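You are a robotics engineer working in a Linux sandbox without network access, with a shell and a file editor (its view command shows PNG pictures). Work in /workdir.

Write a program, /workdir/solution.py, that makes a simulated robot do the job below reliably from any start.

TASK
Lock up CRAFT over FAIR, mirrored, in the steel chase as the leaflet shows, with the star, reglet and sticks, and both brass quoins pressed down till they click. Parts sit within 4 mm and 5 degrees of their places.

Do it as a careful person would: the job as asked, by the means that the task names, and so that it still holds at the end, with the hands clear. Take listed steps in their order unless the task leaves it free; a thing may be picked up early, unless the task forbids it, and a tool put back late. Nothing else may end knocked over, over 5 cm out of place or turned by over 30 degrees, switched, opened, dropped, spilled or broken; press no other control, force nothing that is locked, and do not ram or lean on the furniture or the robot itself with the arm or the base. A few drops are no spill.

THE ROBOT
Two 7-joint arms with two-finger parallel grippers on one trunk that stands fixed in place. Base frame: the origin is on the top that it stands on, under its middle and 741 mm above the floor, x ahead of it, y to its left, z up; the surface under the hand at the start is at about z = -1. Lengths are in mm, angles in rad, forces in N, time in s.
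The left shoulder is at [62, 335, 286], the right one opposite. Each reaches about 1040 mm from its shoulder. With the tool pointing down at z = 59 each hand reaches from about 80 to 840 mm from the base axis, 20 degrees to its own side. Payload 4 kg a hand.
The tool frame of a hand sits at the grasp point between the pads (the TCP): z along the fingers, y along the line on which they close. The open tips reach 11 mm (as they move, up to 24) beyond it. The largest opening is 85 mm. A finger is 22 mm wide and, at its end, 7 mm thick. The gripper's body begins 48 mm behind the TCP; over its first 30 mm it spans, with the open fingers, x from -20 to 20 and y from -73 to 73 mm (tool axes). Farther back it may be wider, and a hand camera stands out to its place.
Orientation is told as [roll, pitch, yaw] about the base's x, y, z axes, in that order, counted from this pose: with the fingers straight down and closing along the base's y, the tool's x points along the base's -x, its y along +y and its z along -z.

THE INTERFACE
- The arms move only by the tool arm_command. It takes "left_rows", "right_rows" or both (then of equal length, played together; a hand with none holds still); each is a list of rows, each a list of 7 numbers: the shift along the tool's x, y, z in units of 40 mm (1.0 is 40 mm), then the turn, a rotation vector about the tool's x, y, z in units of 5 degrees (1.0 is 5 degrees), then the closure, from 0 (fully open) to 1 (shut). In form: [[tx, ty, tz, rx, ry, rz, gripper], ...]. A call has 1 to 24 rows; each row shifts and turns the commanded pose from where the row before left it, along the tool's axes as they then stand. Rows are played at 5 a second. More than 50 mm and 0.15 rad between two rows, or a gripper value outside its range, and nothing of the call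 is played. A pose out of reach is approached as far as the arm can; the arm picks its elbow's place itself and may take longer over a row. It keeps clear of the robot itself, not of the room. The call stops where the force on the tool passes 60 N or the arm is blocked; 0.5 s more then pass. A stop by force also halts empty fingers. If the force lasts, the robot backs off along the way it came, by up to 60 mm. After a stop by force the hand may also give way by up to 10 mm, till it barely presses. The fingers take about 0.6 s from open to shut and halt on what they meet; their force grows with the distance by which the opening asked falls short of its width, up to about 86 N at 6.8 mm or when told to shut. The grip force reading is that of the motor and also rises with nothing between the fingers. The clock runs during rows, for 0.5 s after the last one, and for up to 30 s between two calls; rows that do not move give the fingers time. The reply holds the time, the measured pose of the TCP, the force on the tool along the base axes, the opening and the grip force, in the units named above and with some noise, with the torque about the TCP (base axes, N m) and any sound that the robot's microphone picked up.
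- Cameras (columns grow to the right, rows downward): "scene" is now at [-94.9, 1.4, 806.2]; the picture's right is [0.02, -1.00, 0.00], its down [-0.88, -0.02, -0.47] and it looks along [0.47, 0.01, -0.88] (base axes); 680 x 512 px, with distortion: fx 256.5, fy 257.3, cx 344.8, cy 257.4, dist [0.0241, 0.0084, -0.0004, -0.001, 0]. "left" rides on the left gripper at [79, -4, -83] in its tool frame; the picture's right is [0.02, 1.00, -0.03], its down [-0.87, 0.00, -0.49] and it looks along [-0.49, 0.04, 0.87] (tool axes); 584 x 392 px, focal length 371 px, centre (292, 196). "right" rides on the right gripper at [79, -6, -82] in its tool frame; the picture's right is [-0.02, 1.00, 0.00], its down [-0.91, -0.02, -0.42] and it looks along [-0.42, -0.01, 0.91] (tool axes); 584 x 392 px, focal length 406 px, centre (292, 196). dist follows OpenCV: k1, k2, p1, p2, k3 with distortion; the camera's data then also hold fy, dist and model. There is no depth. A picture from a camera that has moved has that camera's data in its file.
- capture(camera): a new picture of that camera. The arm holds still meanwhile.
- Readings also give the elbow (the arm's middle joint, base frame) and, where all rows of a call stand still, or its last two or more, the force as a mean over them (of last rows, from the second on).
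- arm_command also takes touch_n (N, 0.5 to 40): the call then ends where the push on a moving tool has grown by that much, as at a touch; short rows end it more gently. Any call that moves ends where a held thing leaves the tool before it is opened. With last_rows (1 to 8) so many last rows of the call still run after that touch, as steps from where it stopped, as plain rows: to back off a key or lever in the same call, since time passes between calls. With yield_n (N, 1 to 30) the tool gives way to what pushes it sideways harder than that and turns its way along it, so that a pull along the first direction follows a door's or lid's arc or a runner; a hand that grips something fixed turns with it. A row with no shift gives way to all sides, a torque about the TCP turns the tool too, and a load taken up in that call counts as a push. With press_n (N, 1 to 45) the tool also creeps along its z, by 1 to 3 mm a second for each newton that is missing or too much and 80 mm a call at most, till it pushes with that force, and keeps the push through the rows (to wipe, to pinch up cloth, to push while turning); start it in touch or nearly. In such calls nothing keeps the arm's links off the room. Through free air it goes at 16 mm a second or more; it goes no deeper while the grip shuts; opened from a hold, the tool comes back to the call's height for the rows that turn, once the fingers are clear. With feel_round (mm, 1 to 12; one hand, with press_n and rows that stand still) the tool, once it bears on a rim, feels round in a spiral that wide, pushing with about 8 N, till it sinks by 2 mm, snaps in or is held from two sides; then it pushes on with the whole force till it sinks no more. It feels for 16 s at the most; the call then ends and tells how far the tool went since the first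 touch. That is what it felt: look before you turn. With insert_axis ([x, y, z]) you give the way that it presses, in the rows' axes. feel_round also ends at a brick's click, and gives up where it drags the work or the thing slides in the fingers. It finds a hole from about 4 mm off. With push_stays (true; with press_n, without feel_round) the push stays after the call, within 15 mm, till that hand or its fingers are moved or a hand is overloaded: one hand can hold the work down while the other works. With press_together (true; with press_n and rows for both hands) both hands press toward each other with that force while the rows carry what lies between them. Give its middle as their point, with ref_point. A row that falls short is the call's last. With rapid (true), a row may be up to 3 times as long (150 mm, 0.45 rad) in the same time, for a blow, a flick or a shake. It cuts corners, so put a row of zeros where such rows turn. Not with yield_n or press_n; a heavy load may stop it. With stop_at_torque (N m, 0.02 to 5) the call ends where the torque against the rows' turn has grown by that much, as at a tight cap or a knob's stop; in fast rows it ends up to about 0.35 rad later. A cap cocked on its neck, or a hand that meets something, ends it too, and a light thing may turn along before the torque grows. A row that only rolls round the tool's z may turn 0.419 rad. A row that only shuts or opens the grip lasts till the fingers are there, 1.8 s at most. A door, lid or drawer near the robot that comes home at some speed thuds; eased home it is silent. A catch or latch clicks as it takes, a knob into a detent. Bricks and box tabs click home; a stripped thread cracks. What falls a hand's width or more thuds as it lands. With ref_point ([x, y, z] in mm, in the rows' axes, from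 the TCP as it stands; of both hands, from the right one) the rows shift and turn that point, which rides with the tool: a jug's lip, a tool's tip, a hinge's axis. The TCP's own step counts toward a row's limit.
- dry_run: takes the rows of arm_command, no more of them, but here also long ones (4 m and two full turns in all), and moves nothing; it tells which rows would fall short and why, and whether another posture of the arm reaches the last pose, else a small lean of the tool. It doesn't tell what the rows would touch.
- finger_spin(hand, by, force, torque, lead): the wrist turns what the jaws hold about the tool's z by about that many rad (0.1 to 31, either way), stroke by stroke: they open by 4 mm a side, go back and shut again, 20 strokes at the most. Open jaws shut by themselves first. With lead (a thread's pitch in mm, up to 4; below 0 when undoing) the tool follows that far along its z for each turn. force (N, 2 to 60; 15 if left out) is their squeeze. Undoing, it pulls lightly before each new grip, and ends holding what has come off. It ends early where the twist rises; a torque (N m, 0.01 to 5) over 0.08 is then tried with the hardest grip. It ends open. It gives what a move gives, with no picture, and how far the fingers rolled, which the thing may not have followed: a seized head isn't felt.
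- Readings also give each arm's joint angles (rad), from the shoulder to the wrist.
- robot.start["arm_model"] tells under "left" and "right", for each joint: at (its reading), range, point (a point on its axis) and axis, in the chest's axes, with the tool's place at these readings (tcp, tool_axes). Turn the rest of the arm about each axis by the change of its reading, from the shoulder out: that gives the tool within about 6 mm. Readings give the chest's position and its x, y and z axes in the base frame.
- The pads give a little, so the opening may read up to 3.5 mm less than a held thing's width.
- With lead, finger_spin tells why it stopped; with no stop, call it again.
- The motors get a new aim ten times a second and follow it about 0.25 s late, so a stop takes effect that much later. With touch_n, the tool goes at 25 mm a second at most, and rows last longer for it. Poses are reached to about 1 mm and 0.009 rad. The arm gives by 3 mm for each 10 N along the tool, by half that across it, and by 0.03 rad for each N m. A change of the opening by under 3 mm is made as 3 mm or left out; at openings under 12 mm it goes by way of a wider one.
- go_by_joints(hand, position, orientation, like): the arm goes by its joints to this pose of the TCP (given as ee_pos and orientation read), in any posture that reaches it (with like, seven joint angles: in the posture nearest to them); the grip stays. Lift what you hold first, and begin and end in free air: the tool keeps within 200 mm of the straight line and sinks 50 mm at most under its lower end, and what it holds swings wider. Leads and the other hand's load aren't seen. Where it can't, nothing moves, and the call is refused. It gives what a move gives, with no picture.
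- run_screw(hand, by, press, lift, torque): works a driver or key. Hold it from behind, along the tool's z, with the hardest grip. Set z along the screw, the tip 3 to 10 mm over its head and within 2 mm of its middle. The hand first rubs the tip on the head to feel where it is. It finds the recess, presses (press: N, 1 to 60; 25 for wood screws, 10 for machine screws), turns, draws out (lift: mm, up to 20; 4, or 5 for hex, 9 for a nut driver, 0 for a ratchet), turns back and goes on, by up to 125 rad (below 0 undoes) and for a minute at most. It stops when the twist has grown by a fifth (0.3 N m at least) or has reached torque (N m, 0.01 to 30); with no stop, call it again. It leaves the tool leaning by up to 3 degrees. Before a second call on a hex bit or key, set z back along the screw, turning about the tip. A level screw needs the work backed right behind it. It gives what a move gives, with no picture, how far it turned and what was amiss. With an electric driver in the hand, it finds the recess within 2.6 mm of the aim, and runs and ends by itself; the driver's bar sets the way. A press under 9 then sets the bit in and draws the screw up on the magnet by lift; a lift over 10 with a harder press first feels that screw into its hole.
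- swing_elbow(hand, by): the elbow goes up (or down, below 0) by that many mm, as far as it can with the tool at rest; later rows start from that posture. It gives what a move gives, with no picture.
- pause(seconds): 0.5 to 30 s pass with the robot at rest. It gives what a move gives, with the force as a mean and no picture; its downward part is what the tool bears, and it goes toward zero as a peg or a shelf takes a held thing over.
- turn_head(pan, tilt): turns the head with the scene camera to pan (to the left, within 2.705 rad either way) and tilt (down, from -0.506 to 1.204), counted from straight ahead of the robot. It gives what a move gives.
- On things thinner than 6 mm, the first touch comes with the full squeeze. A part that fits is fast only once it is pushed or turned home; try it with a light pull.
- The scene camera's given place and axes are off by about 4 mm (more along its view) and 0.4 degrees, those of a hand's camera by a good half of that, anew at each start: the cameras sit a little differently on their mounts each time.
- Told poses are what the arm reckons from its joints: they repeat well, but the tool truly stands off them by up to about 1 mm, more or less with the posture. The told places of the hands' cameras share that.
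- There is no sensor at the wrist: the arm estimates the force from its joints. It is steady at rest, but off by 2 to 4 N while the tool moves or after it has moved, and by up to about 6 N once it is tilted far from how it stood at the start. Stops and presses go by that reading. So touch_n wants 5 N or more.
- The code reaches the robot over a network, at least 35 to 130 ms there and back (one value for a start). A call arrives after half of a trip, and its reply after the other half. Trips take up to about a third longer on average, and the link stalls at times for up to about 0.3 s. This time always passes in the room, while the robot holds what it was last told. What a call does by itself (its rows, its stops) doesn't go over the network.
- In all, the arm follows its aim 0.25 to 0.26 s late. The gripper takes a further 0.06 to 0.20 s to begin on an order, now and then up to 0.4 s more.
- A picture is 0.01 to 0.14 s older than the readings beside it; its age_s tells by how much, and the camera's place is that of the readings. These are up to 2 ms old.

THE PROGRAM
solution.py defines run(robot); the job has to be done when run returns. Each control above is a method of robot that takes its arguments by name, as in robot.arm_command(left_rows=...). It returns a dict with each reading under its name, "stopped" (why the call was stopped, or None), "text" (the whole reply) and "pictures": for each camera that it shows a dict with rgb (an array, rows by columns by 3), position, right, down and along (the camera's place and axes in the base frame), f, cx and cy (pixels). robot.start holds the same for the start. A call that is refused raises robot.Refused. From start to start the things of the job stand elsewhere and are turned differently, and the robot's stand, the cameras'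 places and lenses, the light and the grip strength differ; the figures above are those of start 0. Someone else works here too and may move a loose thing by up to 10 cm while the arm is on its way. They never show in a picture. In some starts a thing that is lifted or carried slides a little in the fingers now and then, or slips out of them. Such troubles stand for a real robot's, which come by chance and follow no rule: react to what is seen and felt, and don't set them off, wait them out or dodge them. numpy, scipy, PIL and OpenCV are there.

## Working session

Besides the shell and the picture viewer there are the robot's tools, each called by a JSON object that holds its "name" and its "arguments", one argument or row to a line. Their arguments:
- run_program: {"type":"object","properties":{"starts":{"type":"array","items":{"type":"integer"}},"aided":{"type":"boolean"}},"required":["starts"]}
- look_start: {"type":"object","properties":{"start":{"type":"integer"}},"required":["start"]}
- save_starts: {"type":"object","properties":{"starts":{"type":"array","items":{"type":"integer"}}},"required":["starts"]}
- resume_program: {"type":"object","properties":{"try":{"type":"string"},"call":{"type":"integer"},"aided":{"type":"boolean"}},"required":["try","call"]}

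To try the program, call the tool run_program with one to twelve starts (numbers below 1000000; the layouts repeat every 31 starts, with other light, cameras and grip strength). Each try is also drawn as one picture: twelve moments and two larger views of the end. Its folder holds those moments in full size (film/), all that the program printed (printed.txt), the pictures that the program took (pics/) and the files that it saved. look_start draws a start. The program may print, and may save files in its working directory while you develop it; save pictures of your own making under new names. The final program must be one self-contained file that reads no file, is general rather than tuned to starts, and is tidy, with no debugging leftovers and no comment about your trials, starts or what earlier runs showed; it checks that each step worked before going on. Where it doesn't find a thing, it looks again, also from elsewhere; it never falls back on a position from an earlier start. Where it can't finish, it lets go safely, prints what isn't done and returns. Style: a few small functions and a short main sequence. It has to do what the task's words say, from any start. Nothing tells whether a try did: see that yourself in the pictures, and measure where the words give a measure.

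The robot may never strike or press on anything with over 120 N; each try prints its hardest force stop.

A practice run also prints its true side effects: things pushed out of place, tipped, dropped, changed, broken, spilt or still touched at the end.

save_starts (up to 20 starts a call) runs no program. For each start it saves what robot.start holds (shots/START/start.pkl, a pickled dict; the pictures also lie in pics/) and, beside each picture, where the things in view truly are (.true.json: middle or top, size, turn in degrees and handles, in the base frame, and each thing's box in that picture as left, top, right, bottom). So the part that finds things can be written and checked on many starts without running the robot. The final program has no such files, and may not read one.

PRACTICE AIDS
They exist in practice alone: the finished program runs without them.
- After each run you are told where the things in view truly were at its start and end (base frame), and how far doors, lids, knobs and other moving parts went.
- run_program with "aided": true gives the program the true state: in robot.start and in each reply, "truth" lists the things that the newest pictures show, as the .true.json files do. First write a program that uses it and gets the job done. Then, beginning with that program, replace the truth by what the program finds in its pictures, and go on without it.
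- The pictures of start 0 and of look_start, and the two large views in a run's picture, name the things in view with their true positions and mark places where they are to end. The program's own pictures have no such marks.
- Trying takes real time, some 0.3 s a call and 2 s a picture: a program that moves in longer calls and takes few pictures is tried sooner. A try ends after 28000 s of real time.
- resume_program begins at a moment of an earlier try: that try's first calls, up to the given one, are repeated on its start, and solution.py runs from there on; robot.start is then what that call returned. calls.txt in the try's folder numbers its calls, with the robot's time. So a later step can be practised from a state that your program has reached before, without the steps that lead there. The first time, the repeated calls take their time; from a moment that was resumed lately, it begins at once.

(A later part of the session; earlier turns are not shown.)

```bash
cd /workdir && wc -l src/*.py && cat src/a_head.py src/b_picture.py src/c_edges.py
```

```text
  105 src/a_head.py
  108 src/b_picture.py
   63 src/c_edges.py
  100 src/d_parts.py
   24 src/d_q_net.py
  222 src/d_see.py
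  145 src/e_hand.py
   95 src/f_plan.py
  241 src/g_bench.py
  209 src/h_grip.py
  290 src/i_job.py
   10 src/z_drop.py
   31 src/z_log.py
 1643 total
"""Locks up CRAFT over FAIR, mirrored, in the steel chase.

Lengths are in mm and angles in degrees. A pose is [x, y, z, yaw, roll, pitch], a frame is its
4 x 4 matrix. The forme's frame lies on the table under the inner corner at the head and left
of the chase, with x along the lines of type and y toward the head. Sizes of the chase and the
parts are nominal and go with one scale, which is measured.
"""
import itertools
import re
from contextlib import suppress
from dataclasses import dataclass, replace
from functools import lru_cache

import cv2
import numpy as np
from scipy.ndimage import map_coordinates
from scipy.optimize import least_squares
from scipy.spatial.transform import Rotation
from scipy.special import softmax

FLOOR, WALL = 4, 19
WELL = [(0, 0), (159.6, 0), (159.6, -20.8), (172.8, -20.8), (172.8, -68.8), (159.6, -68.8),
        (159.6, -104), (110.8, -104), (110.8, -117.2), (34.4, -117.2), (34.4, -104), (0, -104)]
RIM = [(-15, 15), (184, 15), (184, -128.4), (-15, -128.4)]
FLANGE = [(-22.7, 22.7), (191.7, 22.7), (191.7, -136.1), (-22.7, -136.1)]
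MIDDLE = np.array([84.5, -56.7, 0])
TABLE_TOP = np.array([1350, 800])

# The leaflet's sheet, and its drawings, titles and border as (x, y, width, height, darkness).
SHEET, SHEET_SLOPE = (447, 320), 60
PRINT = [(-145, 200, 112, 72, .55), (-2, 200, 112, 72, .3), (141, 200, 112, 72, .35),
         (-145, 59, 112, 72, .35), (-2, 73, 112, 72, .7), (141, 66, 130, 96, .7),
         (-98, 301, 228, 20, .45), (140, 136, 134, 14, .45),
         (0, 160, *SHEET, -.3), (0, 335, 500, 30, .5)]

SHOULDER = {"left": np.array([60., 330, 286]), "right": np.array([60., -330, 286])}
UPPER_ARM, FOREARM, WRIST = 421, 314, 310
# How far the fingers reach down a part, open beyond its width and shut below it.
BITE, GAPE, SQUEEZE = 7.5, 12, 9
# How high a part is held over its place, and how wide a berth things are given on the way.
HOVER, BERTH = 56, 14
DOWN = np.diag([-1., 1, -1, 1])


class Trouble(Exception):
    """A step did not work; it may work after a fresh look."""


# ---------------------------------------------------------------- geometry

def frame(pose):
    """The frames of one or more poses; missing angles are zero."""
    pose = np.asarray(pose, float)
    pose = np.concatenate([pose, np.zeros(pose.shape[:-1] + (6 - pose.shape[-1],))], -1)
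    out = np.tile(np.eye(4), pose.shape[:-1] + (1, 1))
    out[..., :3, :3] = Rotation.from_euler("ZXY", pose[..., 3:], degrees=True).as_matrix()
    out[..., :3, 3] = pose[..., :3]
    return out


def pose_of(at):
    angles = Rotation.from_matrix(at[..., :3, :3]).as_euler("ZXY", degrees=True)
    return np.concatenate([at[..., :3, 3], angles], -1)


def carry(at, points):
    """Points given in one or more frames, told in the outer frame."""
    points = np.asarray(points, float)
    origin = at[..., None, :3, 3] if points.ndim > 1 else at[..., :3, 3]
    return points @ np.swapaxes(at[..., :3, :3], -1, -2) + origin


def raised(pose, by):
    return pose + np.array([0, 0, by, 0, 0, 0])


def length(vectors):
    return np.linalg.norm(vectors, axis=-1)


def heading(vectors):
    return np.degrees(np.arctan2(vectors[..., 1], vectors[..., 0]))


def wrap(angle, period=360):
    return (angle + period / 2) % period - period / 2


def grid(*axes):
    return np.stack(np.meshgrid(*axes, indexing="ij"), -1).reshape(-1, len(axes)).astype(float)


def climb(score, best, steps, halvings=4):
    """Pattern search from a guess; score rates many rows at once."""
    moves = grid(*[(0, -step, step) if step else (0,) for step in steps])
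    for _ in range(60):
        values = score(best + moves)
        best = best + moves[values.argmax()]
        if values.argmax() == 0:
            if not halvings:
                break
            moves, halvings = moves / 2, halvings - 1
    return best, values.max()


# ---------------------------------------------------------------- pictures

class Picture:
    """An undistorted picture with its camera's frame; hidden marks what the fingers cover."""

    def __init__(self, data):
        self.lens = np.array([[data["f"], 0, data["cx"]],
                              [0, data.get("fy", data["f"]), data["cy"]], [0, 0, 1]], float)
        self.rgb = np.asarray(data["rgb"], np.float32)
        if "dist" in data:
            self.rgb = cv2.undistort(self.rgb, self.lens, np.array(data["dist"], float))
        self.camera = np.eye(4)
        self.camera[:3] = np.transpose([data[k] for k in ("right", "down", "along", "position")])
        self.grey = np.log(self.rgb.mean(2) + 20)
        self.hidden = np.zeros(self.grey.shape, np.uint8)

    def project(self, points, camera=None):
        camera = self.camera if camera is None else camera
        local = (points - camera[:3, 3]) @ camera[:3, :3] @ self.lens.T
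        return local[..., :2] / np.maximum(local[..., 2:], 1)

    def ground(self, pixels, z):
        """Where the rays through the pixels meet the height z."""
        rays = np.insert(pixels, 2, 1, -1) @ np.linalg.inv(self.lens).T @ self.camera[:3, :3].T
        return self.camera[:3, 3] + rays * (z - self.camera[2, 3]) / np.minimum(rays[..., 2:], -.01)

    def per_mm(self):
        return self.lens[0, 0] / self.camera[2, 3]

    def shows(self, points):
        return sample(1 - self.hidden, self.project(points), 0) > 0

    def paint(self, image, points, value=1, border=1):
        """Fills the outline of the points in an image of this picture's size."""
        depth = (points - self.camera[:3, 3]) @ self.camera[:3, 2:3] - 30
        ahead = depth[:, 0] > 0
        share = depth[ahead] / (depth[ahead] - depth[~ahead, None])
        points = np.vstack([points[ahead], *(points[ahead] + share * (points[~ahead, None] - points[ahead]))])
        if len(points):
            hull = cv2.convexHull(np.int32(self.project(points).round()))
            cv2.fillConvexPoly(image, hull, value)
            cv2.polylines(image, [hull], True, value, border)


def sample(image, pixels, order=1):
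    return map_coordinates(image, [pixels[..., 1], pixels[..., 0]], order=order)


def blurred(image, sigma):
    return cv2.GaussianBlur(image, (0, 0), sigma)


def filtered(image, operation, span):
    return cv2.morphologyEx(image, operation, np.ones((int(span) | 1,) * 2))


def ramp(values, low, high):
    return np.clip((values - low) / (high - low), 0, 1)


# ---------------------------------------------------------------- seeing the chase and the leaflet

def match_pattern(picture, grey, points, darkness, guesses):
    """The [x, y, z, yaw, scale] at which a pattern of light and dark fits best, and how well."""
    grey, pattern = blurred(grey, 1.2), (darkness.mean() - darkness) / darkness.std()

    def score(rows):
        pixels = picture.project(carry(frame(rows[:, :4]), points * rows[:, 4, None, None]))
        seen = sample(grey, np.clip(pixels, 0, np.array(grey.shape[::-1]) - 1))
        return (seen * pattern).mean(1) / (seen.std(1) + .05)

    return max((climb(score, guess, (8, 8, 0, 4, .03))
                for guess in guesses[np.argsort(-score(guesses))[:8]]), key=lambda found: found[1])


def spot_chase(picture, guesses):
    """The chase as a dark oblong on the light table; the guesses are for its middle."""
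    for spacing in (14, 3.5):
        points = grid(np.arange(-126, 127, spacing), np.arange(-98, 99, spacing), [FLOOR])
        dark = (np.abs(points[:, :2]) < (109, 81)).all(1).astype(float)
        guesses, score = match_pattern(picture, picture.grey, points, dark, np.atleast_2d(guesses))
    return guesses, score


def spot_table(picture, chase):
    """The table as a pale oblong round the chase."""
    points = grid(range(-800, 801, 10), range(-500, 501, 10), [0])
    beyond = (np.abs(points[:, :2]) - TABLE_TOP / 2).max(1)
    near, blue = np.abs(beyond) < 25, np.log(picture.rgb[..., 2] + 20)
    guesses = np.r_[chase[:4], 1] + grid((-20, 0, 20), (-20, 0, 20), [0], (-4, 0, 4), [0])
    return match_pattern(picture, blue - blurred(blue, 8), points[near], np.sign(beyond[near]),
                         guesses)


def spot_leaflet(picture, chase):
    """The middle of the leaflet's lower edge; it faces one of the long sides of the chase."""
    flat = grid(np.arange(-246, 247, 12), np.arange(4, 341, 12), [0])
    dark = sum(shade * ramp(np.array([w, h]) / 2 - np.abs(flat[:, :2] - (x, y)), -6, 6).prod(1)
               for x, y, w, h, shade in PRINT)
    guesses = [[*carry(frame([*chase[:3], yaw]), [x, y, 0]), yaw + turn, .93]
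               for yaw in (chase[3], chase[3] + 180)
               for x, y, turn in grid(range(-140, 141, 20), range(110, 291, 20), range(-24, 25, 8))]
    detail = picture.grey - blurred(picture.grey, 8)
    evened = .3 * detail / (np.sqrt(blurred(detail ** 2, 8)) + .05)
    return match_pattern(picture, evened, carry(frame([0, 0, 0, 0, SHEET_SLOPE]), flat), dark,
                         np.array(guesses))


def find_edges(picture, camera, edges, reach):
    """For short edges in space: which are seen, a pixel on each as seen, and their normals."""
    along = np.linspace(.15, .85, 9)[:, None]
    pixels = picture.project(edges[:, :1] + along * (edges[:, 1:] - edges[:, :1]), camera)
    normals = (pixels[:, -1] - pixels[:, 0])[:, ::-1] * (-1, 1)
    normals /= length(normals)[:, None] + 1e-9
    offsets = np.arange(-reach - 1, reach + 1.01, .125)
    across = pixels[:, :, None] + offsets[:, None] * normals[:, None, None]
    profile = sample(blurred(picture.rgb.mean(2), .7), across).mean(1)
    contrast = np.abs(profile[:, 16:] - profile[:, :-16]) / (profile.mean(1, keepdims=True) + 20)
    seen = (contrast.max(1) > .06) & sample(1 - picture.hidden, across, 0).all((1, 2))
    found = pixels[:, 4] + offsets[contrast.argmax(1) + 8, None] * normals
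    return seen, found[seen], normals[seen]


def chase_edges(eye):
    """Pieces of those edges of the chase that stand out alone as seen from the eye."""
    edges = []
    for outline, z, usable in ((WELL, WALL, lambda slant: not 0 < slant < .25),
                               (WELL, FLOOR, lambda slant: slant > .45),
                               (RIM, WALL, lambda slant: slant > .55 or slant < -.25),
                               (FLANGE, FLOOR, lambda slant: 0 < slant < .4)):
        corners = np.c_[outline, np.full(len(outline), z)]
        for a, b in zip(corners, np.roll(corners, -1, 0)):
            inward = np.cross(b - a, [0, 0, 1]) / length(b - a)
            if usable((eye - a) @ inward / (eye[2] - z)):
                points = np.linspace(a, b, int(length(b - a) / 13) + 1)
                edges += zip(points[:-1], points[1:])
    return np.array(edges)


def fit_chase(pictures, guess, spread, reaches):
    """Fits the forme's [x, y, yaw, scale] and the six errors of the camera's mount to the edges
    in the pictures. Gives these and the share of the edges that agree."""
    def in_view(values, picture, edges):
        at = frame([values[0], values[1], 0, values[2]])
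        return picture.camera @ frame(values[4:]), carry(at, edges * values[3])

    def errors(change):
        misses = []
        for picture, model, (seen, pixels, normals) in zip(pictures, models, found):
            camera, middles = in_view(guess + change * spread, picture, model[seen].mean(1))
            misses.append(((picture.project(middles, camera) - pixels) * normals).sum(1))
        return np.concatenate(misses)

    to_forme = np.linalg.inv(frame([guess[0], guess[1], 0, guess[2]]))
    models = [chase_edges(carry(to_forme, p.camera[:3, 3]) / guess[3]) for p in pictures]
    change = np.zeros(len(guess))
    for reach in reaches:
        found = [find_edges(p, *in_view(guess + change * spread, p, model), reach)
                 for p, model in zip(pictures, models)]
        change = least_squares(lambda c: np.r_[errors(c), np.tile(c / 10, 50)], change,
                               loss="cauchy", f_scale=reach / 5).x
    return guess + change * spread, np.sum(np.abs(errors(change)) < 1) / (len(errors(change)) + 5)


def measure_chase(pictures, rough, spread):
    """The best fit from guesses around a rough [x, y, z, yaw, scale] of the chase's middle."""
    corner = carry(frame(rough[:4]), -MIDDLE * rough[4])[:2]
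    return max((fit_chase(pictures, np.r_[corner + offset, rough[3:], np.zeros(6)], spread, (10, 7, 4, 3, 2, 2))
                for offset in 9 * RING[:, :2]), key=lambda found: found[1])
```

```bash
cd /workdir && cat src/d_parts.py && cut -c1-200 src/d_q_net.py | awk 'length($0)<199' | head -150
```

```text
# ---------------------------------------------------------------- parts

WIDTHS = {"C": 27.9, "R": 30.8, "A": 32.6, "F": 25.1, "T": 26.5, "I": 14.3, "star": 40,
          "O": 34, "S": 29.3}
# The bodies, whose middles are the parts' origins; faces and ribs stand on top of them.
SIZES = {**{kind: (width, 40, 18) for kind, width in WIDTHS.items()},
         "reglet": (144.4, 8, 15), "short stick": (88.8, 12, 15), "long stick": (156.8, 12, 15),
         "short quoin": (47.3, 15, 15), "long quoin": (75.7, 15, 15)}
STICKS, QUOINS = ("short stick", "long stick"), ("short quoin", "long quoin")
SPARE, SPACERS = ("O", "S"), ("reglet", *STICKS)
# The outlines of the raised, mirrored faces, as x, y, x, y and so on in half millimetres.
FACES = {
    "A": [(-9, 35, -27, -35, -12, -35, -9, -26, 9, -26, 12, -35, 27, -35, 9, 35)],
    "C": [(0, 35, -12, 32, -19, 23, -22, 6, -9, 6, -7, 15, 0, 19, 6, 14, 8, 0, 6, -14, 0, -19, -7, -15,
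           -9, -7, -22, -7, -19, -23, -12, -32, 0, -35, 11, -32, 19, -22, 23, -7, 23, 7, 19, 22, 11, 32)],
    "F": [(-20, 35, -20, 19, 4, 19, 4, 6, -16, 6, -16, -9, 4, -9, 4, -35, 20, -35, 20, 35)],
    "I": [(-10, 35, -10, -35, 10, -35, 10, 35)],
    "O": [(0, 35, -13, 32, -22, 25, -28, 9, -28, -9, -22, -25, -13, -32, 0, -35, 13, -32, 22, -25,
           28, -9, 28, 9, 22, 25, 13, 32),
          (0, 19, 9, 14, 12, 0, 9, -14, 0, -19, -9, -14, -12, 0, -9, 14)],
    "R": [(-6, 35, -15, 32, -21, 26, -24, 14, -22, 2, -14, -7, -25, -35, -8, -35, 3, -12, 9, -12,
           9, -35, 25, -35, 25, 35), (-4, 18, 9, 18, 9, 6, -4, 6, -7, 12)],
    "S": [(0, 35, -13, 31, -20, 22, -22, 13, -9, 13, -3, 19, 4, 17, 3, 11, -13, 6, -21, -1, -24, -14,
           -17, -29, 0, -35, 17, -29, 24, -11, 10, -11, 5, -19, -6, -18, -5, -11, 10, -6, 19, 0,
           23, 16, 15, 30)],
    "T": [(-21, 35, -21, 18, -7, 18, -7, -35, 7, -35, 7, 18, 21, 18, 21, 35)],
    "star": [(np.exp(1j * np.pi * np.arange(16) / 8) * np.tile([36, 19], 8)).view(float)]}
UPRIGHT, ON_SIDE, ON_END, FACE_DOWN = (0, 0), (89.9, 0), (0, 90), (180, 0)
CUBE, RING = grid(*[(-.5, .5)] * 3), grid((-1, 0, 1), (-1, 0, 1), [0])


@lru_cache(None)
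def shape(kind):
    """A part's materials, the corners of its convex pieces, and its face's outlines in layers."""
    size = SIZES[kind]
    if kind in WIDTHS:
        layers = [[np.insert(np.reshape(line, (-1, 2)) / 2, 2, z, 1) for line in FACES[kind]]
                  for z in (9.5, 13)]
        return ("wood", "star" if kind == "star" else "ink"), [CUBE * size], layers
    if kind in QUOINS:
        wedge = np.r_[CUBE * (size[0], 15, 6) + (0, 0, 4.5), CUBE * (size[0] - 3, 9.5, 15)]
        return ("brass",), [wedge, CUBE * (.6 * size[0], 6.5, 6) + (0, 0, 10.5)], []
    return ("red" if kind == "reglet" else "brown",), [CUBE * size], []


def bounds(kind):
    """The corners of the box round a part, from the lowest to the highest."""
    crest = 4 if kind in WIDTHS else 6 if kind in QUOINS else 0
    return CUBE * SIZES[kind] + (CUBE + .5) * (0, 0, crest)


def resting_height(kind, rest):
    return -carry(frame([0, 0, 0, 0, *rest]), bounds(kind))[:, 2].min()


def turns(kind):
    """The turns about its upright axis that leave a part looking the same."""
    return (0, 90, 180, 270) if kind == "star" else (0,) if kind in "CRAFT" else (0, 180)


@dataclass(eq=False)
class Part:
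    """A thing as it was seen; sure tells that it was wholly in view and left no doubt."""
    kind: str
    pose: np.ndarray
    scale: float
    score: float = 0
    sure: bool = False

    def corners(self, margin=0):
        return carry(frame(self.pose), bounds(self.kind) * self.scale + 2 * margin * CUBE)

    def is_upright(self):
        return frame(self.pose)[2, 2] > .97

    def overlaps(self, other):
        hulls = [cv2.convexHull(np.float32(part.corners(-1)[:, :2])) for part in (self, other)]
        return cv2.intersectConvexConvex(*hulls)[0] > 20

    def is_like(self, other):
        """Whether two readings of one thing come to the same for the job."""
        x, _, z, _ = np.diag(frame(self.pose).T @ frame(other.pose))
        if self.kind in SPARE or self.kind != other.kind:
            return self.kind in SPARE and other.kind in SPARE
        if self.kind in "CRAFT" and self.is_upright():
            return x > 0 and z > .9
        return z > .9 or z < -.9 and self.kind in SPACERS


def spares(parts):
    return [part for part in parts if part.kind in SPARE]


def guises(tumbled):
    """The kinds and rests to look for; the tumbled kinds may lie on any face."""
    return [(kind, rest) for kind in SIZES for rest in (UPRIGHT, ON_SIDE, ON_END, FACE_DOWN)
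            if rest == UPRIGHT or rest == ON_SIDE and kind in QUOINS + tumbled
            or kind in tumbled and kind in WIDTHS]


# A small net that tells the material of a pixel from its features; rows begin with their bias.
MATERIALS = ("ground", "wood", "ink", "red", "brown", "brass")
FIRST_LAYER = np.float32([
    (235, 33, -268, -53, 184, 688, -935, -558, 1135, 251, 42, -1763, 931),
    (507, 68, -274, -29, -695, 503, 228, 64, -236, 87, 718, -1465, -303),
    (-97, 115, 321, 336, -168, 531, -41, 283, -1464, 838, 149, -499, 115),
    (-460, 100, 224, -142, -174, 1390, -2, -7, 153, 53, 171, -759, 594),
    (-81, 21, 180, -35, 48, 192, -2796, -35, 395, 513, -126, -221, 2728),
    (102, -98, -176, 533, -157, -1787, 2555, 166, 2146, -3027, 143, 904, -1234),
    (-78, 2, 439, 93, -628, 2039, -729, 146, -427, 144, 886, -4382, 1487),
    (126, 22, 324, -74, -233, -122, -267, -83, -73, 222, -61, 546, -57),
    (-29, 13, 261, -117, 302, -3439, 976, -167, 2524, -810, -571, 3432, -63),
    (118, 345, 451, -473, -500, -55, 424, 207, 242, -271, 343, -148, -483),
    (-105, -144, -217, -70, -36, 1168, 271, -6, 24, 252, 47, 199, -104),
    (195, 256, -754, 18, -279, 1198, 595, -73, 190, -299, 153, -2536, 170)]) / 100
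SECOND_LAYER = np.float32([
    (54, -7, -2, -23, 9, -7, 10, 1, 16, -11, -6, -43, 15),
    (-32, 0, 13, 23, -20, -22, -6, 14, 23, -4, -10, 15, 5),
    (16, -14, -6, -1, -21, 11, -15, -4, -29, -14, 8, -8, -3),
    (0, 1, -22, -24, 11, 2, -3, -10, 20, 2, 18, 16, -7),
    (-42, 21, 30, 11, 21, 1, 17, -23, -14, 7, 18, 6, -23),
    (-13, -2, -13, 13, 0, 16, -3, 22, -16, 21, -27, 14, 14)]) / 10
```

```bash
cd /workdir && cat src/d_see.py src/e_hand.py src/f_plan.py
```

```text
# ---------------------------------------------------------------- seeing parts

def outline_map(image, seen, blur):
    """A map whose sum over a shape is the length of outline along which the image rises inward."""
    slope = np.array(np.gradient(blurred(image, blur) - blurred(image, 3 * blur))) * blur
    slope *= seen / (blurred(filtered(np.hypot(*slope), cv2.MORPH_DILATE, 4 * blur), blur) + .012)
    return np.float32(-np.gradient(slope[0], axis=0) - np.gradient(slope[1], axis=1))


def features(picture):
    """Each pixel's darkness, redness and yellowness: as they are, against wide and narrow
    surroundings, and as a mean nearby."""
    r, g, b = np.moveaxis(np.log(blurred(picture.rgb, .8) + 8), -1, 0)
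    plain = np.dstack([4.5 - g, r - g, g - b])
    wide, narrow = (plain - filtered(blurred(plain, 1.2), cv2.MORPH_OPEN, span * picture.per_mm())
                    for span in (65, 16))
    return np.dstack([plain, wide, narrow, blurred(wide, 5 * picture.per_mm())])


@lru_cache(6)
def materials(picture):
    """For each pixel, the chances of the materials."""
    hidden = np.tanh(features(picture) @ FIRST_LAYER[:, 1:].T + FIRST_LAYER[:, 0])
    return np.float32(softmax(hidden @ SECOND_LAYER[:, 1:].T + SECOND_LAYER[:, 0], -1))


def warmth(picture):
    """High on the wooden floor, low on the table."""
    return np.log(blurred(picture.rgb, 1) + 12) @ np.float32([1, 0, -1])


def evidence(layers, seen, pixel, blur):
    """For each material, a map whose sum over a shape tells how well such a thing fits there."""
    r, g, b, *chances = layers
    warm = r - b - .3 * g - chances[0]
    block, bar, ruddy, inky = (outline_map(image, seen, blur) * pixel / 2
                               for image in (warm, warm - chances[2], r - g, .7 * (b - r) - g))
    ground, wood, ink, red, brown, brass = np.float32(chances) * seen * pixel ** 2 / 10
    standing = .3 * (wood + red + brown + brass) - ground
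    return {"wood": block + standing + .7 * wood + .3 * ink,
            "red": ruddy + standing + .7 * red - ink,
            "brown": bar + standing + .7 * brown - ink,
            "brass": bar + standing + .7 * brass - ink,
            "ink": inky + 2 * (ink - wood),
            "star": ruddy + 2 * (red - wood)}


class Patch:
    """A picture laid flat on a square about a point, with pixels of a given size."""

    def __init__(self, picture, point, pixel, beside=(), beneath=()):
        half, view = int(150 / pixel), picture.lens @ np.linalg.inv(picture.camera)[:3]
        plane = np.c_[view[:, :2] * pixel, view @ [*point[:2] - half * pixel, point[2], 1]]
        self.view, self.eye, self.pixel = np.linalg.solve(plane, view), picture.camera[:3, 3], pixel

        def flat(layer, border=cv2.BORDER_REPLICATE):
            return cv2.warpPerspective(layer, np.linalg.inv(plane), (2 * half,) * 2, borderMode=border)

        seen = np.float32(1 - picture.hidden)
        for part in beside:
            picture.paint(seen, part.corners(), 0)
        self.seen = flat(seen, cv2.BORDER_CONSTANT)
        layers = np.dstack([np.log(blurred(picture.rgb, .5) + 12), materials(picture)])
        blur = max(pixel, .7, view[2] @ [*point, 1] / picture.lens[0, 0]) / pixel
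        self.maps = evidence([flat(layer) for layer in cv2.split(layers)], self.seen, pixel, blur)
        explained = np.zeros_like(self.seen)
        for part in sorted(beneath, key=lambda part: part.kind in WIDTHS):
            masks = self.masks(part, 0)
            explained[masks[0][1] > 0] = 0
            explained += sum(mask * self.maps[material] for material, mask in masks)
        for material in ("wood", "red", "brown", "brass"):
            self.maps[material] -= explained

    def masks(self, part, slack):
        """The materials of a part and of its face, each with the pixels that it covers."""
        def flat(points):
            local = points * part.scale @ view[:, :3].T + view[:, 3]
            return np.int32((local[:, :2] / local[:, 2:] - slack) * 16)

        (stuffs, pieces, face), at = shape(part.kind), frame(part.pose)
        view, masks = self.view @ at, np.zeros((2, *np.subtract(self.seen.shape, 2 * slack)), np.uint8)
        for piece in pieces:
            cv2.fillConvexPoly(masks[0], cv2.convexHull(flat(piece)), 1, shift=4)
        for layer in face:
            cv2.fillPoly(masks[1], [flat(line) for line in layer], 1, shift=4)
        if (self.eye - at[:3, 3]) @ at[:3, 2] < 0:
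            masks[1] &= ~masks[0]
        masks[0] |= masks[1]
        return list(zip(stuffs, masks))

    def scores(self, part, slack):
        """How well outline and colour of a part fit, for each shift by up to slack pixels."""
        total = np.zeros((2 * slack + 1,) * 2)
        for material, mask in self.masks(part, slack):
            x, y, w, h = cv2.boundingRect(mask)
            if w:
                mask, window = mask[y:y + h, x:x + w], np.s_[y:y + h + 2 * slack, x:x + w + 2 * slack]
                lines, _ = cv2.findContours(mask, cv2.RETR_LIST, cv2.CHAIN_APPROX_TC89_L1)
                outline = self.pixel * sum(cv2.arcLength(line, True) for line in lines)
                due = .1 * outline / int(mask.sum())
                total += cv2.matchTemplate(self.maps[material][window] - due * self.seen[window],
                                           np.float32(mask), cv2.TM_CCORR)
        return total


def best_of(*parts):
    return max(parts, key=lambda part: part.score)


def slide(patches, part, slack):
    """The part, slid on its level to where it fits best."""
    scores = np.mean([patch.scores(part, slack) for patch in patches], 0)
    _, score, _, at = cv2.minMaxLoc(scores)
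    shift = np.subtract(at, slack) * patches[0].pixel
    return Part(part.kind, part.pose + [*shift, 0, 0, 0, 0], part.scale, score)


def refine(patch, part, scale):
    """The part, slid, turned and sized till it fits best; spare letters have sizes of their own."""
    def varied(turn, size):
        other = slide([patch], Part(part.kind, part.pose + [0, 0, 0, turn, 0, 0], size), 8)
        other.score -= (300 if part.kind in SPARE else 2000) * (size / scale - 1) ** 2
        return other

    part = varied(0, scale)
    for turn, grow in ((4, 0), (0, .05), (2, 0), (0, .03), (1, 0), (0, .015), (.5, 0)):
        if turn or part.kind in WIDTHS:
            part = best_of(part, varied(turn, part.scale + grow), varied(-turn, part.scale - grow))
    return part


def likely_parts(patches, ground, choices, scale):
    """Rough readings of what rests near a point, the best first; choices are (kind, rest)."""
    rough = []
    for kind, rest in choices:
        yaws, slack = (range(0, 180, 5), 32) if SIZES[kind][0] > 80 else (range(0, 360, 12), 14)
        poses = grid(*zip(ground + (0, 0, resting_height(kind, rest) * scale)), yaws, *zip(rest))
        rough += [best_of(*(slide(patches, Part(kind, pose, scale), slack) for pose in half))
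                  for half in np.split(poses, 2)]
    return sorted(rough, key=lambda part: -part.score)


def identify(picture, point, choices, scale, others):
    """The part on the table that best explains the picture near a point."""
    rough = likely_parts([Patch(picture, point, 1.8, others)], point * (1, 1, 0), choices, scale)
    patch = Patch(picture, point, .6, others)
    fine = [refine(patch, part, scale) for part in rough[:22]]
    for part in fine:
        # An upright stick with its shadow can pass for one that lies on its side.
        part.score *= .87 if part.kind in STICKS and not part.is_upright() else 1
    part = best_of(*fine)
    rivals = [other.score for other in fine if part.overlaps(other) and not part.is_like(other)]
    part.second = round(max([0, *rivals])) #DEV
    part.sure = part.score > 1.04 * max([65, *rivals]) and in_clear_view(picture, part)
    return part


def settle(patches, part, tilt):
    """The part, raised, turned and tilted by steps of that size till it fits several views best."""
    def moved(change):
        at = frame(part.pose[:4]) @ frame([0, 0, *change]) @ frame([0, 0, 0, 0, *part.pose[4:]])
        return slide(patches, replace(part, pose=pose_of(at)), 12)

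    stubby = 40 / max(SIZES[part.kind])
    change, _ = climb(lambda changes: np.array([moved(change).score for change in changes]),
                      np.zeros(4), (5, 6 * stubby, tilt, tilt * stubby), 2)
    return moved(change)


def find_fallen(pictures, kind, scale, grounds, beside, beneath):
    """The part of that kind which best explains several pictures, lying anyhow near one of the
    grounds; a level pose is preferred."""
    def patches(point, pixel):
        return [Patch(picture, point, pixel, beside, beneath) for picture in pictures]

    choices = [choice for choice in guises((kind,)) if choice[0] == kind]
    rough = [part for ground in grounds
             for part in likely_parts(patches(ground, 1.8), ground, choices, scale)[:3]]
    level, tilted = [], []
    for part in sorted(rough, key=lambda part: -part.score)[:6]:
        near = patches(part.pose[:3], .9)
        level.append(settle(near, part, 0))
        tilted.append(settle(near, part, 12))
    print('    fallen', [(p.pose.round().astype(int).tolist(), round(p.score), round(q.score)) for p, q in zip(tilted, level)]) #DEV
    level, tilted = best_of(*level), best_of(*tilted)
    return level if level.score > .96 * tilted.score else tilted


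def in_clear_view(picture, part):
    """Whether the part is in view, with the table around it."""
    zones, pixels = np.zeros_like(picture.hidden), picture.project(part.corners(3))
    picture.paint(zones, part.corners(6), 1)
    picture.paint(zones, part.corners(2), 2)
    return ((pixels > 0).all() and (pixels < zones.shape[::-1]).all()
            and picture.hidden[zones == 2].mean() < .08
            and np.median(warmth(picture)[zones == 1]) < .6)


def find_parts(picture, known, choices, scale):
    """What lies in the picture apart from the known parts."""
    per_mm, stands = picture.per_mm(), 1 - materials(picture)[..., 0]
    floor = filtered(warmth(picture) + picture.hidden, cv2.MORPH_OPEN, 70 * per_mm) * (1 - picture.hidden)
    marks = (stands * (1 - picture.hidden) * (filtered(floor, cv2.MORPH_DILATE, 20 * per_mm) < .6)
             * (length(picture.ground(np.dstack(np.indices(stands.shape)[::-1]), 0) - picture.camera[:3, 3]) < 650))
    marks, found = filtered(marks, cv2.MORPH_OPEN, 4 * per_mm), []
    for _ in range(20):
        for part in known + found:
            picture.paint(marks, part.corners(6), 0)
        _, most, _, pixel = cv2.minMaxLoc(blurred(marks, 10 * per_mm))
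        if most < .2:
            break
        point = picture.ground(np.array(pixel), 10)
        part = identify(picture, point, choices, scale, known + found)
        if length(part.pose[:2] - point[:2]) > 20:
            part = best_of(part, identify(picture, part.pose[:3], choices, scale, known + found))
        if part.score > 45 and not any(map(part.overlaps, known + found)):
            found.append(part)
        else:
            cv2.circle(marks, pixel, int(22 * per_mm), 0, -1)
    return found


# ---------------------------------------------------------------- hands

def tip(opening):
    """How far the fingertips reach beyond the TCP."""
    return np.sqrt(57.5 ** 2 - (opening / 2 - 5.5) ** 2) - 33


def finger_balls(opening):
    """The finger on the +y side as balls (x, y, z, radius) in the hand's frame."""
    y, z = opening / 2, -tip(opening)
    links = np.linspace((y + 7, z + 48), (13, 80), 5)
    return np.array([(x, y + 3.5, z + 3.5, 3.5) for x in (-8, -3, 3, 8)]
                    + [(x, y + 6.5, z + up, 6.5) for x in (-5, 5) for up in (13, 23, 33)]
                    + [(x, *link, 10) for x in (-11, 11) for link in links]
                    + [(0, y + 18, z + 55, 18), (0, 50, 68, 22)])


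def hand_balls(opening):
    body = [(0, 0, z, 43) for z in range(120, 330, 40)] + [(0, 0, 75, 28), (42, 0, 95, 18)]
    camera = [(-83, 0, 98, 23), (-62, -28, 148, 25), (-62, 28, 148, 25)]
    return np.vstack([finger_balls(opening), finger_balls(opening) * (1, -1, 1, 1), body, camera])


def divide(poses, step=40, turn=8):
    """Poses along the straight legs through the given ones, without the first."""
    legs = []
    for a, b in zip(poses[:-1], poses[1:]):
        count = max(1, length(b[:3] - a[:3]) / step, np.abs(b[3:] - a[3:]).sum() / turn)
        legs.append(np.linspace(a, b, int(np.ceil(count)) + 1)[1:])
    return np.vstack(legs)


class Hand:
    """One arm. In the hand's frame the fingers point to -z and close along y, and the camera
    is on the -x side. Told heights are shifted so that the table is at z = 0."""

    def __init__(self, robot, name):
        self.robot, self.name, self.reply = robot, name, robot.start
        self.shoulder, self.side = SHOULDER[name], np.sign(SHOULDER[name][1])
        self.shift, self.mount_error = np.zeros(3), np.eye(4)
        self.grip, self.clicked = None, False
        self.opening, self.aim = 85, self.unwound(self.measured())
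        self.mount = np.linalg.inv(frame(self.aim)) @ Picture(robot.start["pictures"][name]).camera
        self.home = self.unwound(np.array([330, 540 * self.side, 340, 180 + 38 * self.side, 0, 0]))

    def reading(self, what):
        return np.array(self.reply[f"{self.name}_{what}"])

    def measured(self):
        turn = Rotation.from_euler("xyz", self.reading("orientation"))
        return np.r_[self.reading("ee_pos") + self.shift, turn.as_euler("ZXY", degrees=True)]

    def wrist(self, poses):
        """The wrist's place, counted from the shoulder."""
        return carry(frame(poses), [0, 0, WRIST]) - self.shoulder

    def twist(self, poses):
        """The hand's turn against the arm; the last joint allows nearly 0 to 360."""
        return poses[..., 3] - heading(self.wrist(poses))

    def unwound(self, poses):
        poses = np.array(poses, float)
        poses[..., 3] -= self.twist(poses) // 360 * 360
        return poses

    def rows(self, path):
        frames = frame([self.aim, *path]) @ DOWN
        steps = np.linalg.inv(frames[:-1]) @ frames[1:]
        turns = Rotation.from_matrix(steps[:, :3, :3]).as_rotvec(degrees=True)
        closure = np.full(len(steps), 1 - self.opening / 85)
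        return {f"{self.name}_rows": np.c_[steps[:, :3, 3] / 40, turns / 5, closure].tolist()}

    def trust_reading(self, share):
        """Draws the pose that is believed to be commanded toward the measured one."""
        miss = self.measured() - self.aim
        self.aim = self.aim + share * np.r_[miss[:3], wrap(miss[3:])]

    def move(self, *poses, step=40, **options):
        """Goes through the poses; tells whether it arrived without a stop."""
        path = np.vstack([divide([self.aim, *poses], step), poses[-1]])
        for first in range(0, len(path), 24):
            self.reply = self.robot.arm_command(**self.rows(path[first:first + 24]), **options)
            self.aim = path[first:first + 24][-1]
            self.clicked |= bool(re.search("heard:.*(snap|click)", self.reply["text"]))
            if self.grip and not self.holds():
                self.trust_reading(1)
                raise Trouble(f"the {self.grip.part.kind} has left the fingers")
            if self.reply["stopped"] or "out of reach" in self.reply["text"]:
                self.trust_reading(1)
                return False
        return True

    def follow(self, path):
        if not self.move(*path):
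            raise Trouble(f"the {self.name} hand stopped on its way: {self.reply['stopped']}")
        self.trust_reading(.3)

    def can_follow(self, path):
        try:
            text = self.robot.dry_run(**self.rows(path))["text"]
            if "fall short" in text: print('   dry', self.name, text[text.find("(row"):][:70]) #DEV
            return "fall short" not in text
        except self.robot.Refused:
            return False

    def straighten(self):
        """Takes a plain posture with the elbow up, over the hand's home."""
        way = self.side * self.robot.start["arm_model"][self.name]["axis"][0][2]
        for _ in range(8):
            with suppress(self.robot.Refused):
                self.reply = self.robot.go_by_joints(
                    hand=self.name, position=[*self.home[:2].tolist(), 400],
                    orientation=[0, 0, float(np.radians(wrap(self.home[3])))],
                    like=[float(.66 * way), .15, 0, 1.45, 0, 1.55, 0])
                break
        self.aim = self.unwound(self.measured())
        self.follow([self.home])

    def contorted(self):
        return abs(self.reading("joint angles")[2]) > 1.2

    def holds(self):
        return self.grip is not None and self.reading("finger_gap") > self.grip.width - 4

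    def balls(self):
        """The hand with what it holds."""
        return hand_balls(self.opening) if self.grip is None else self.grip.balls()

    def set_opening(self, opening):
        self.opening = float(np.clip(opening, 0, 85))
        self.move(*[self.aim] * 3)

    def capture(self):
        picture = Picture(self.robot.capture(camera=self.name)["pictures"][self.name])
        picture.camera = frame(self.shift) @ picture.camera @ self.mount_error
        picture.hand, gap = frame(self.measured()), self.reading("finger_gap")
        y, z = gap / 2, -tip(gap)
        pad = [(y, z), (y + 7, z), (y + 14, z + 7), (y + 14, z + 45), (y, z + 45)]
        links = [(y, z + 40), (y + 34, z + 38), (70, 62), (10, 62)]
        for side, (outline, half) in itertools.product((-1, 1), ((pad, 11), (links, 17))):
            corners = [(x, side * y, z) for y, z in outline for x in (-half, half)]
            picture.paint(picture.hidden, carry(picture.hand, corners), border=7)
        return picture


# ---------------------------------------------------------------- planning

def solid(at, low, high, margin):
    """An obstacle: a box in a frame, grown by a margin."""
    low, high = np.array(low, float), np.array(high, float)
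    return np.linalg.inv(at @ frame((low + high) / 2)), (high - low) / 2, margin


ROBOT = [solid(frame([60, 330, 0]), (0, 0, 0), (0, 0, 400), 56),
         solid(frame([60, -330, 0]), (0, 0, 0), (0, 0, 400), 56),
         solid(frame([10, 0, 0, 0, 0, -8]), (0, 0, 0), (0, 0, 850), 32),
         solid(np.eye(4), (-130, -20, 0), (60, 20, 100), 15),
         solid(np.eye(4), (-20, -20, 0), (20, 20, 30), 35)]
TABLE = solid(np.eye(4), (-2000, -2000, -100), (2000, 2000, 0), 0)


def hull(obstacle):
    """Points that enclose an obstacle."""
    (inverse, half, margin), ball = obstacle, grid(*[(-1, 0, 1)] * 3)
    corners = 2 * half * CUBE[:, None] + margin * ball / np.maximum(length(ball), 1)[:, None]
    return carry(np.linalg.inv(inverse), corners.reshape(-1, 3))


def distance(points, solids):
    """How far each point is from the nearest obstacle."""
    columns, nearest = points.reshape(-1, 3).T, np.inf
    for inverse, half, margin in solids:
        beyond = np.abs(inverse[:3, :3] @ columns + inverse[:3, 3:]) - half[:, None]
        outside = np.sqrt((np.maximum(beyond, 0) ** 2).sum(0))
        nearest = np.minimum(nearest, outside + np.minimum(beyond.max(0), 0) - margin)
    return nearest.reshape(points.shape[:-1])


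def room(hand, poses, balls, solids):
    """The clearance of hand and forearm at each pose; negative also where it is out of reach."""
    frames, wrist = frame(poses), hand.wrist(poses)
    reach, bearing = length(wrist), np.radians(heading(wrist))
    bend = np.arccos(np.clip((reach ** 2 + FOREARM ** 2 - UPPER_ARM ** 2) / (2 * reach * FOREARM),
                             -1, 1))
    slope = np.arcsin(wrist[:, 2] / reach) - bend
    forearm = np.c_[np.cos(slope) * np.cos(bearing), np.cos(slope) * np.sin(bearing), np.sin(slope)]
    arm = hand.shoulder + wrist[:, None] - forearm[:, None] * np.array([[60], [120], [180]])
    clear = np.minimum((distance(carry(frames, balls[:, :3]), solids) - balls[:, 3]).min(1),
                       distance(arm, solids).min(1) - 50)
    possible = ((252 < reach) & (reach < 726) & (np.abs(hand.twist(poses) - 180) < 168)
                & (np.abs(bearing) < 2.6) & ((forearm * frames[:, :3, 2]).sum(1) < .37))
    return np.where(possible, clear, -100)


def route(hand, start, goal, balls, solids):
    """A clear path that swings round the arm's base, or None. From both ends, branches grow
    toward points ever farther off the direct way, till they meet. Only near a tight end does
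    it pass close to things."""
    def polar(pose):
        arm, bearing = pose[:2] - hand.shoulder[:2], heading(hand.wrist(pose))
        return np.r_[length(arm), 8 * (bearing + wrap(heading(arm) - bearing)), pose[2:]]

    def plain(path):
        around = np.c_[np.cos(np.radians(path[:, 1] / 8)), np.sin(np.radians(path[:, 1] / 8))]
        return np.c_[hand.shoulder[:2] + path[:, :1] * around, path[:, 2:]]

    def grow(branches, point):
        branch = min(branches, key=lambda branch: length(branch[-1] - point) + 40 * len(branch))
        leg = divide([branch[-1], point], 20)
        needed = np.minimum(np.interp(length(leg - a), (80, 100, 200), (tight, berths[0], BERTH)),
                            np.interp(length(leg - b), (100, 200), (berths[1], BERTH)))
        count = np.cumprod(room(hand, plain(leg), balls, solids) >= needed).sum()
        if count == len(leg) or count > 2:
            branches.append([*branch, point if count == len(leg) else leg[count - 2]])
        return count == len(leg)

    a, b, dice = polar(start), polar(goal), np.random.default_rng(0)
    trees, clear = ([[a]], [[b]]), room(hand, np.array([start, goal]), balls, solids)
    berths = np.clip(.6 * clear, 0, BERTH)
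    tight = min(clear[0], berths[0])
    for spread in np.linspace(0, 1, 200) ** .7:
        offset = dice.uniform((-200, -300, 0, -90, 0, -40), (200, 300, 250, 90, 0, 40))
        point = b + (a - b) * dice.beta(.4, .4, 6) * (spread > 0) + offset * spread * dice.random(6)
        if all([grow(branches, point) for branches in trees]):
            return plain(divide(trees[0][-1] + trees[1][-1][-2::-1], 30))
    return None


def coarse(path, count=7):
    """A few poses of a path, enough for a dry run."""
    return path[::-1][::int(np.ceil(len(path) / count))][::-1]


def effort(hand, poses):
    """A cost that favours an easy posture near the present one."""
    return (np.abs(hand.twist(poses) - 180) / 150 + np.abs(poses[:, 3] - hand.aim[3]) / 400
            + np.abs(length(hand.wrist(poses)) - 450) / 250 + np.abs(poses[:, 5]) / 40
            + length(poses[:, :3] - hand.aim[:3]) / 600)
```

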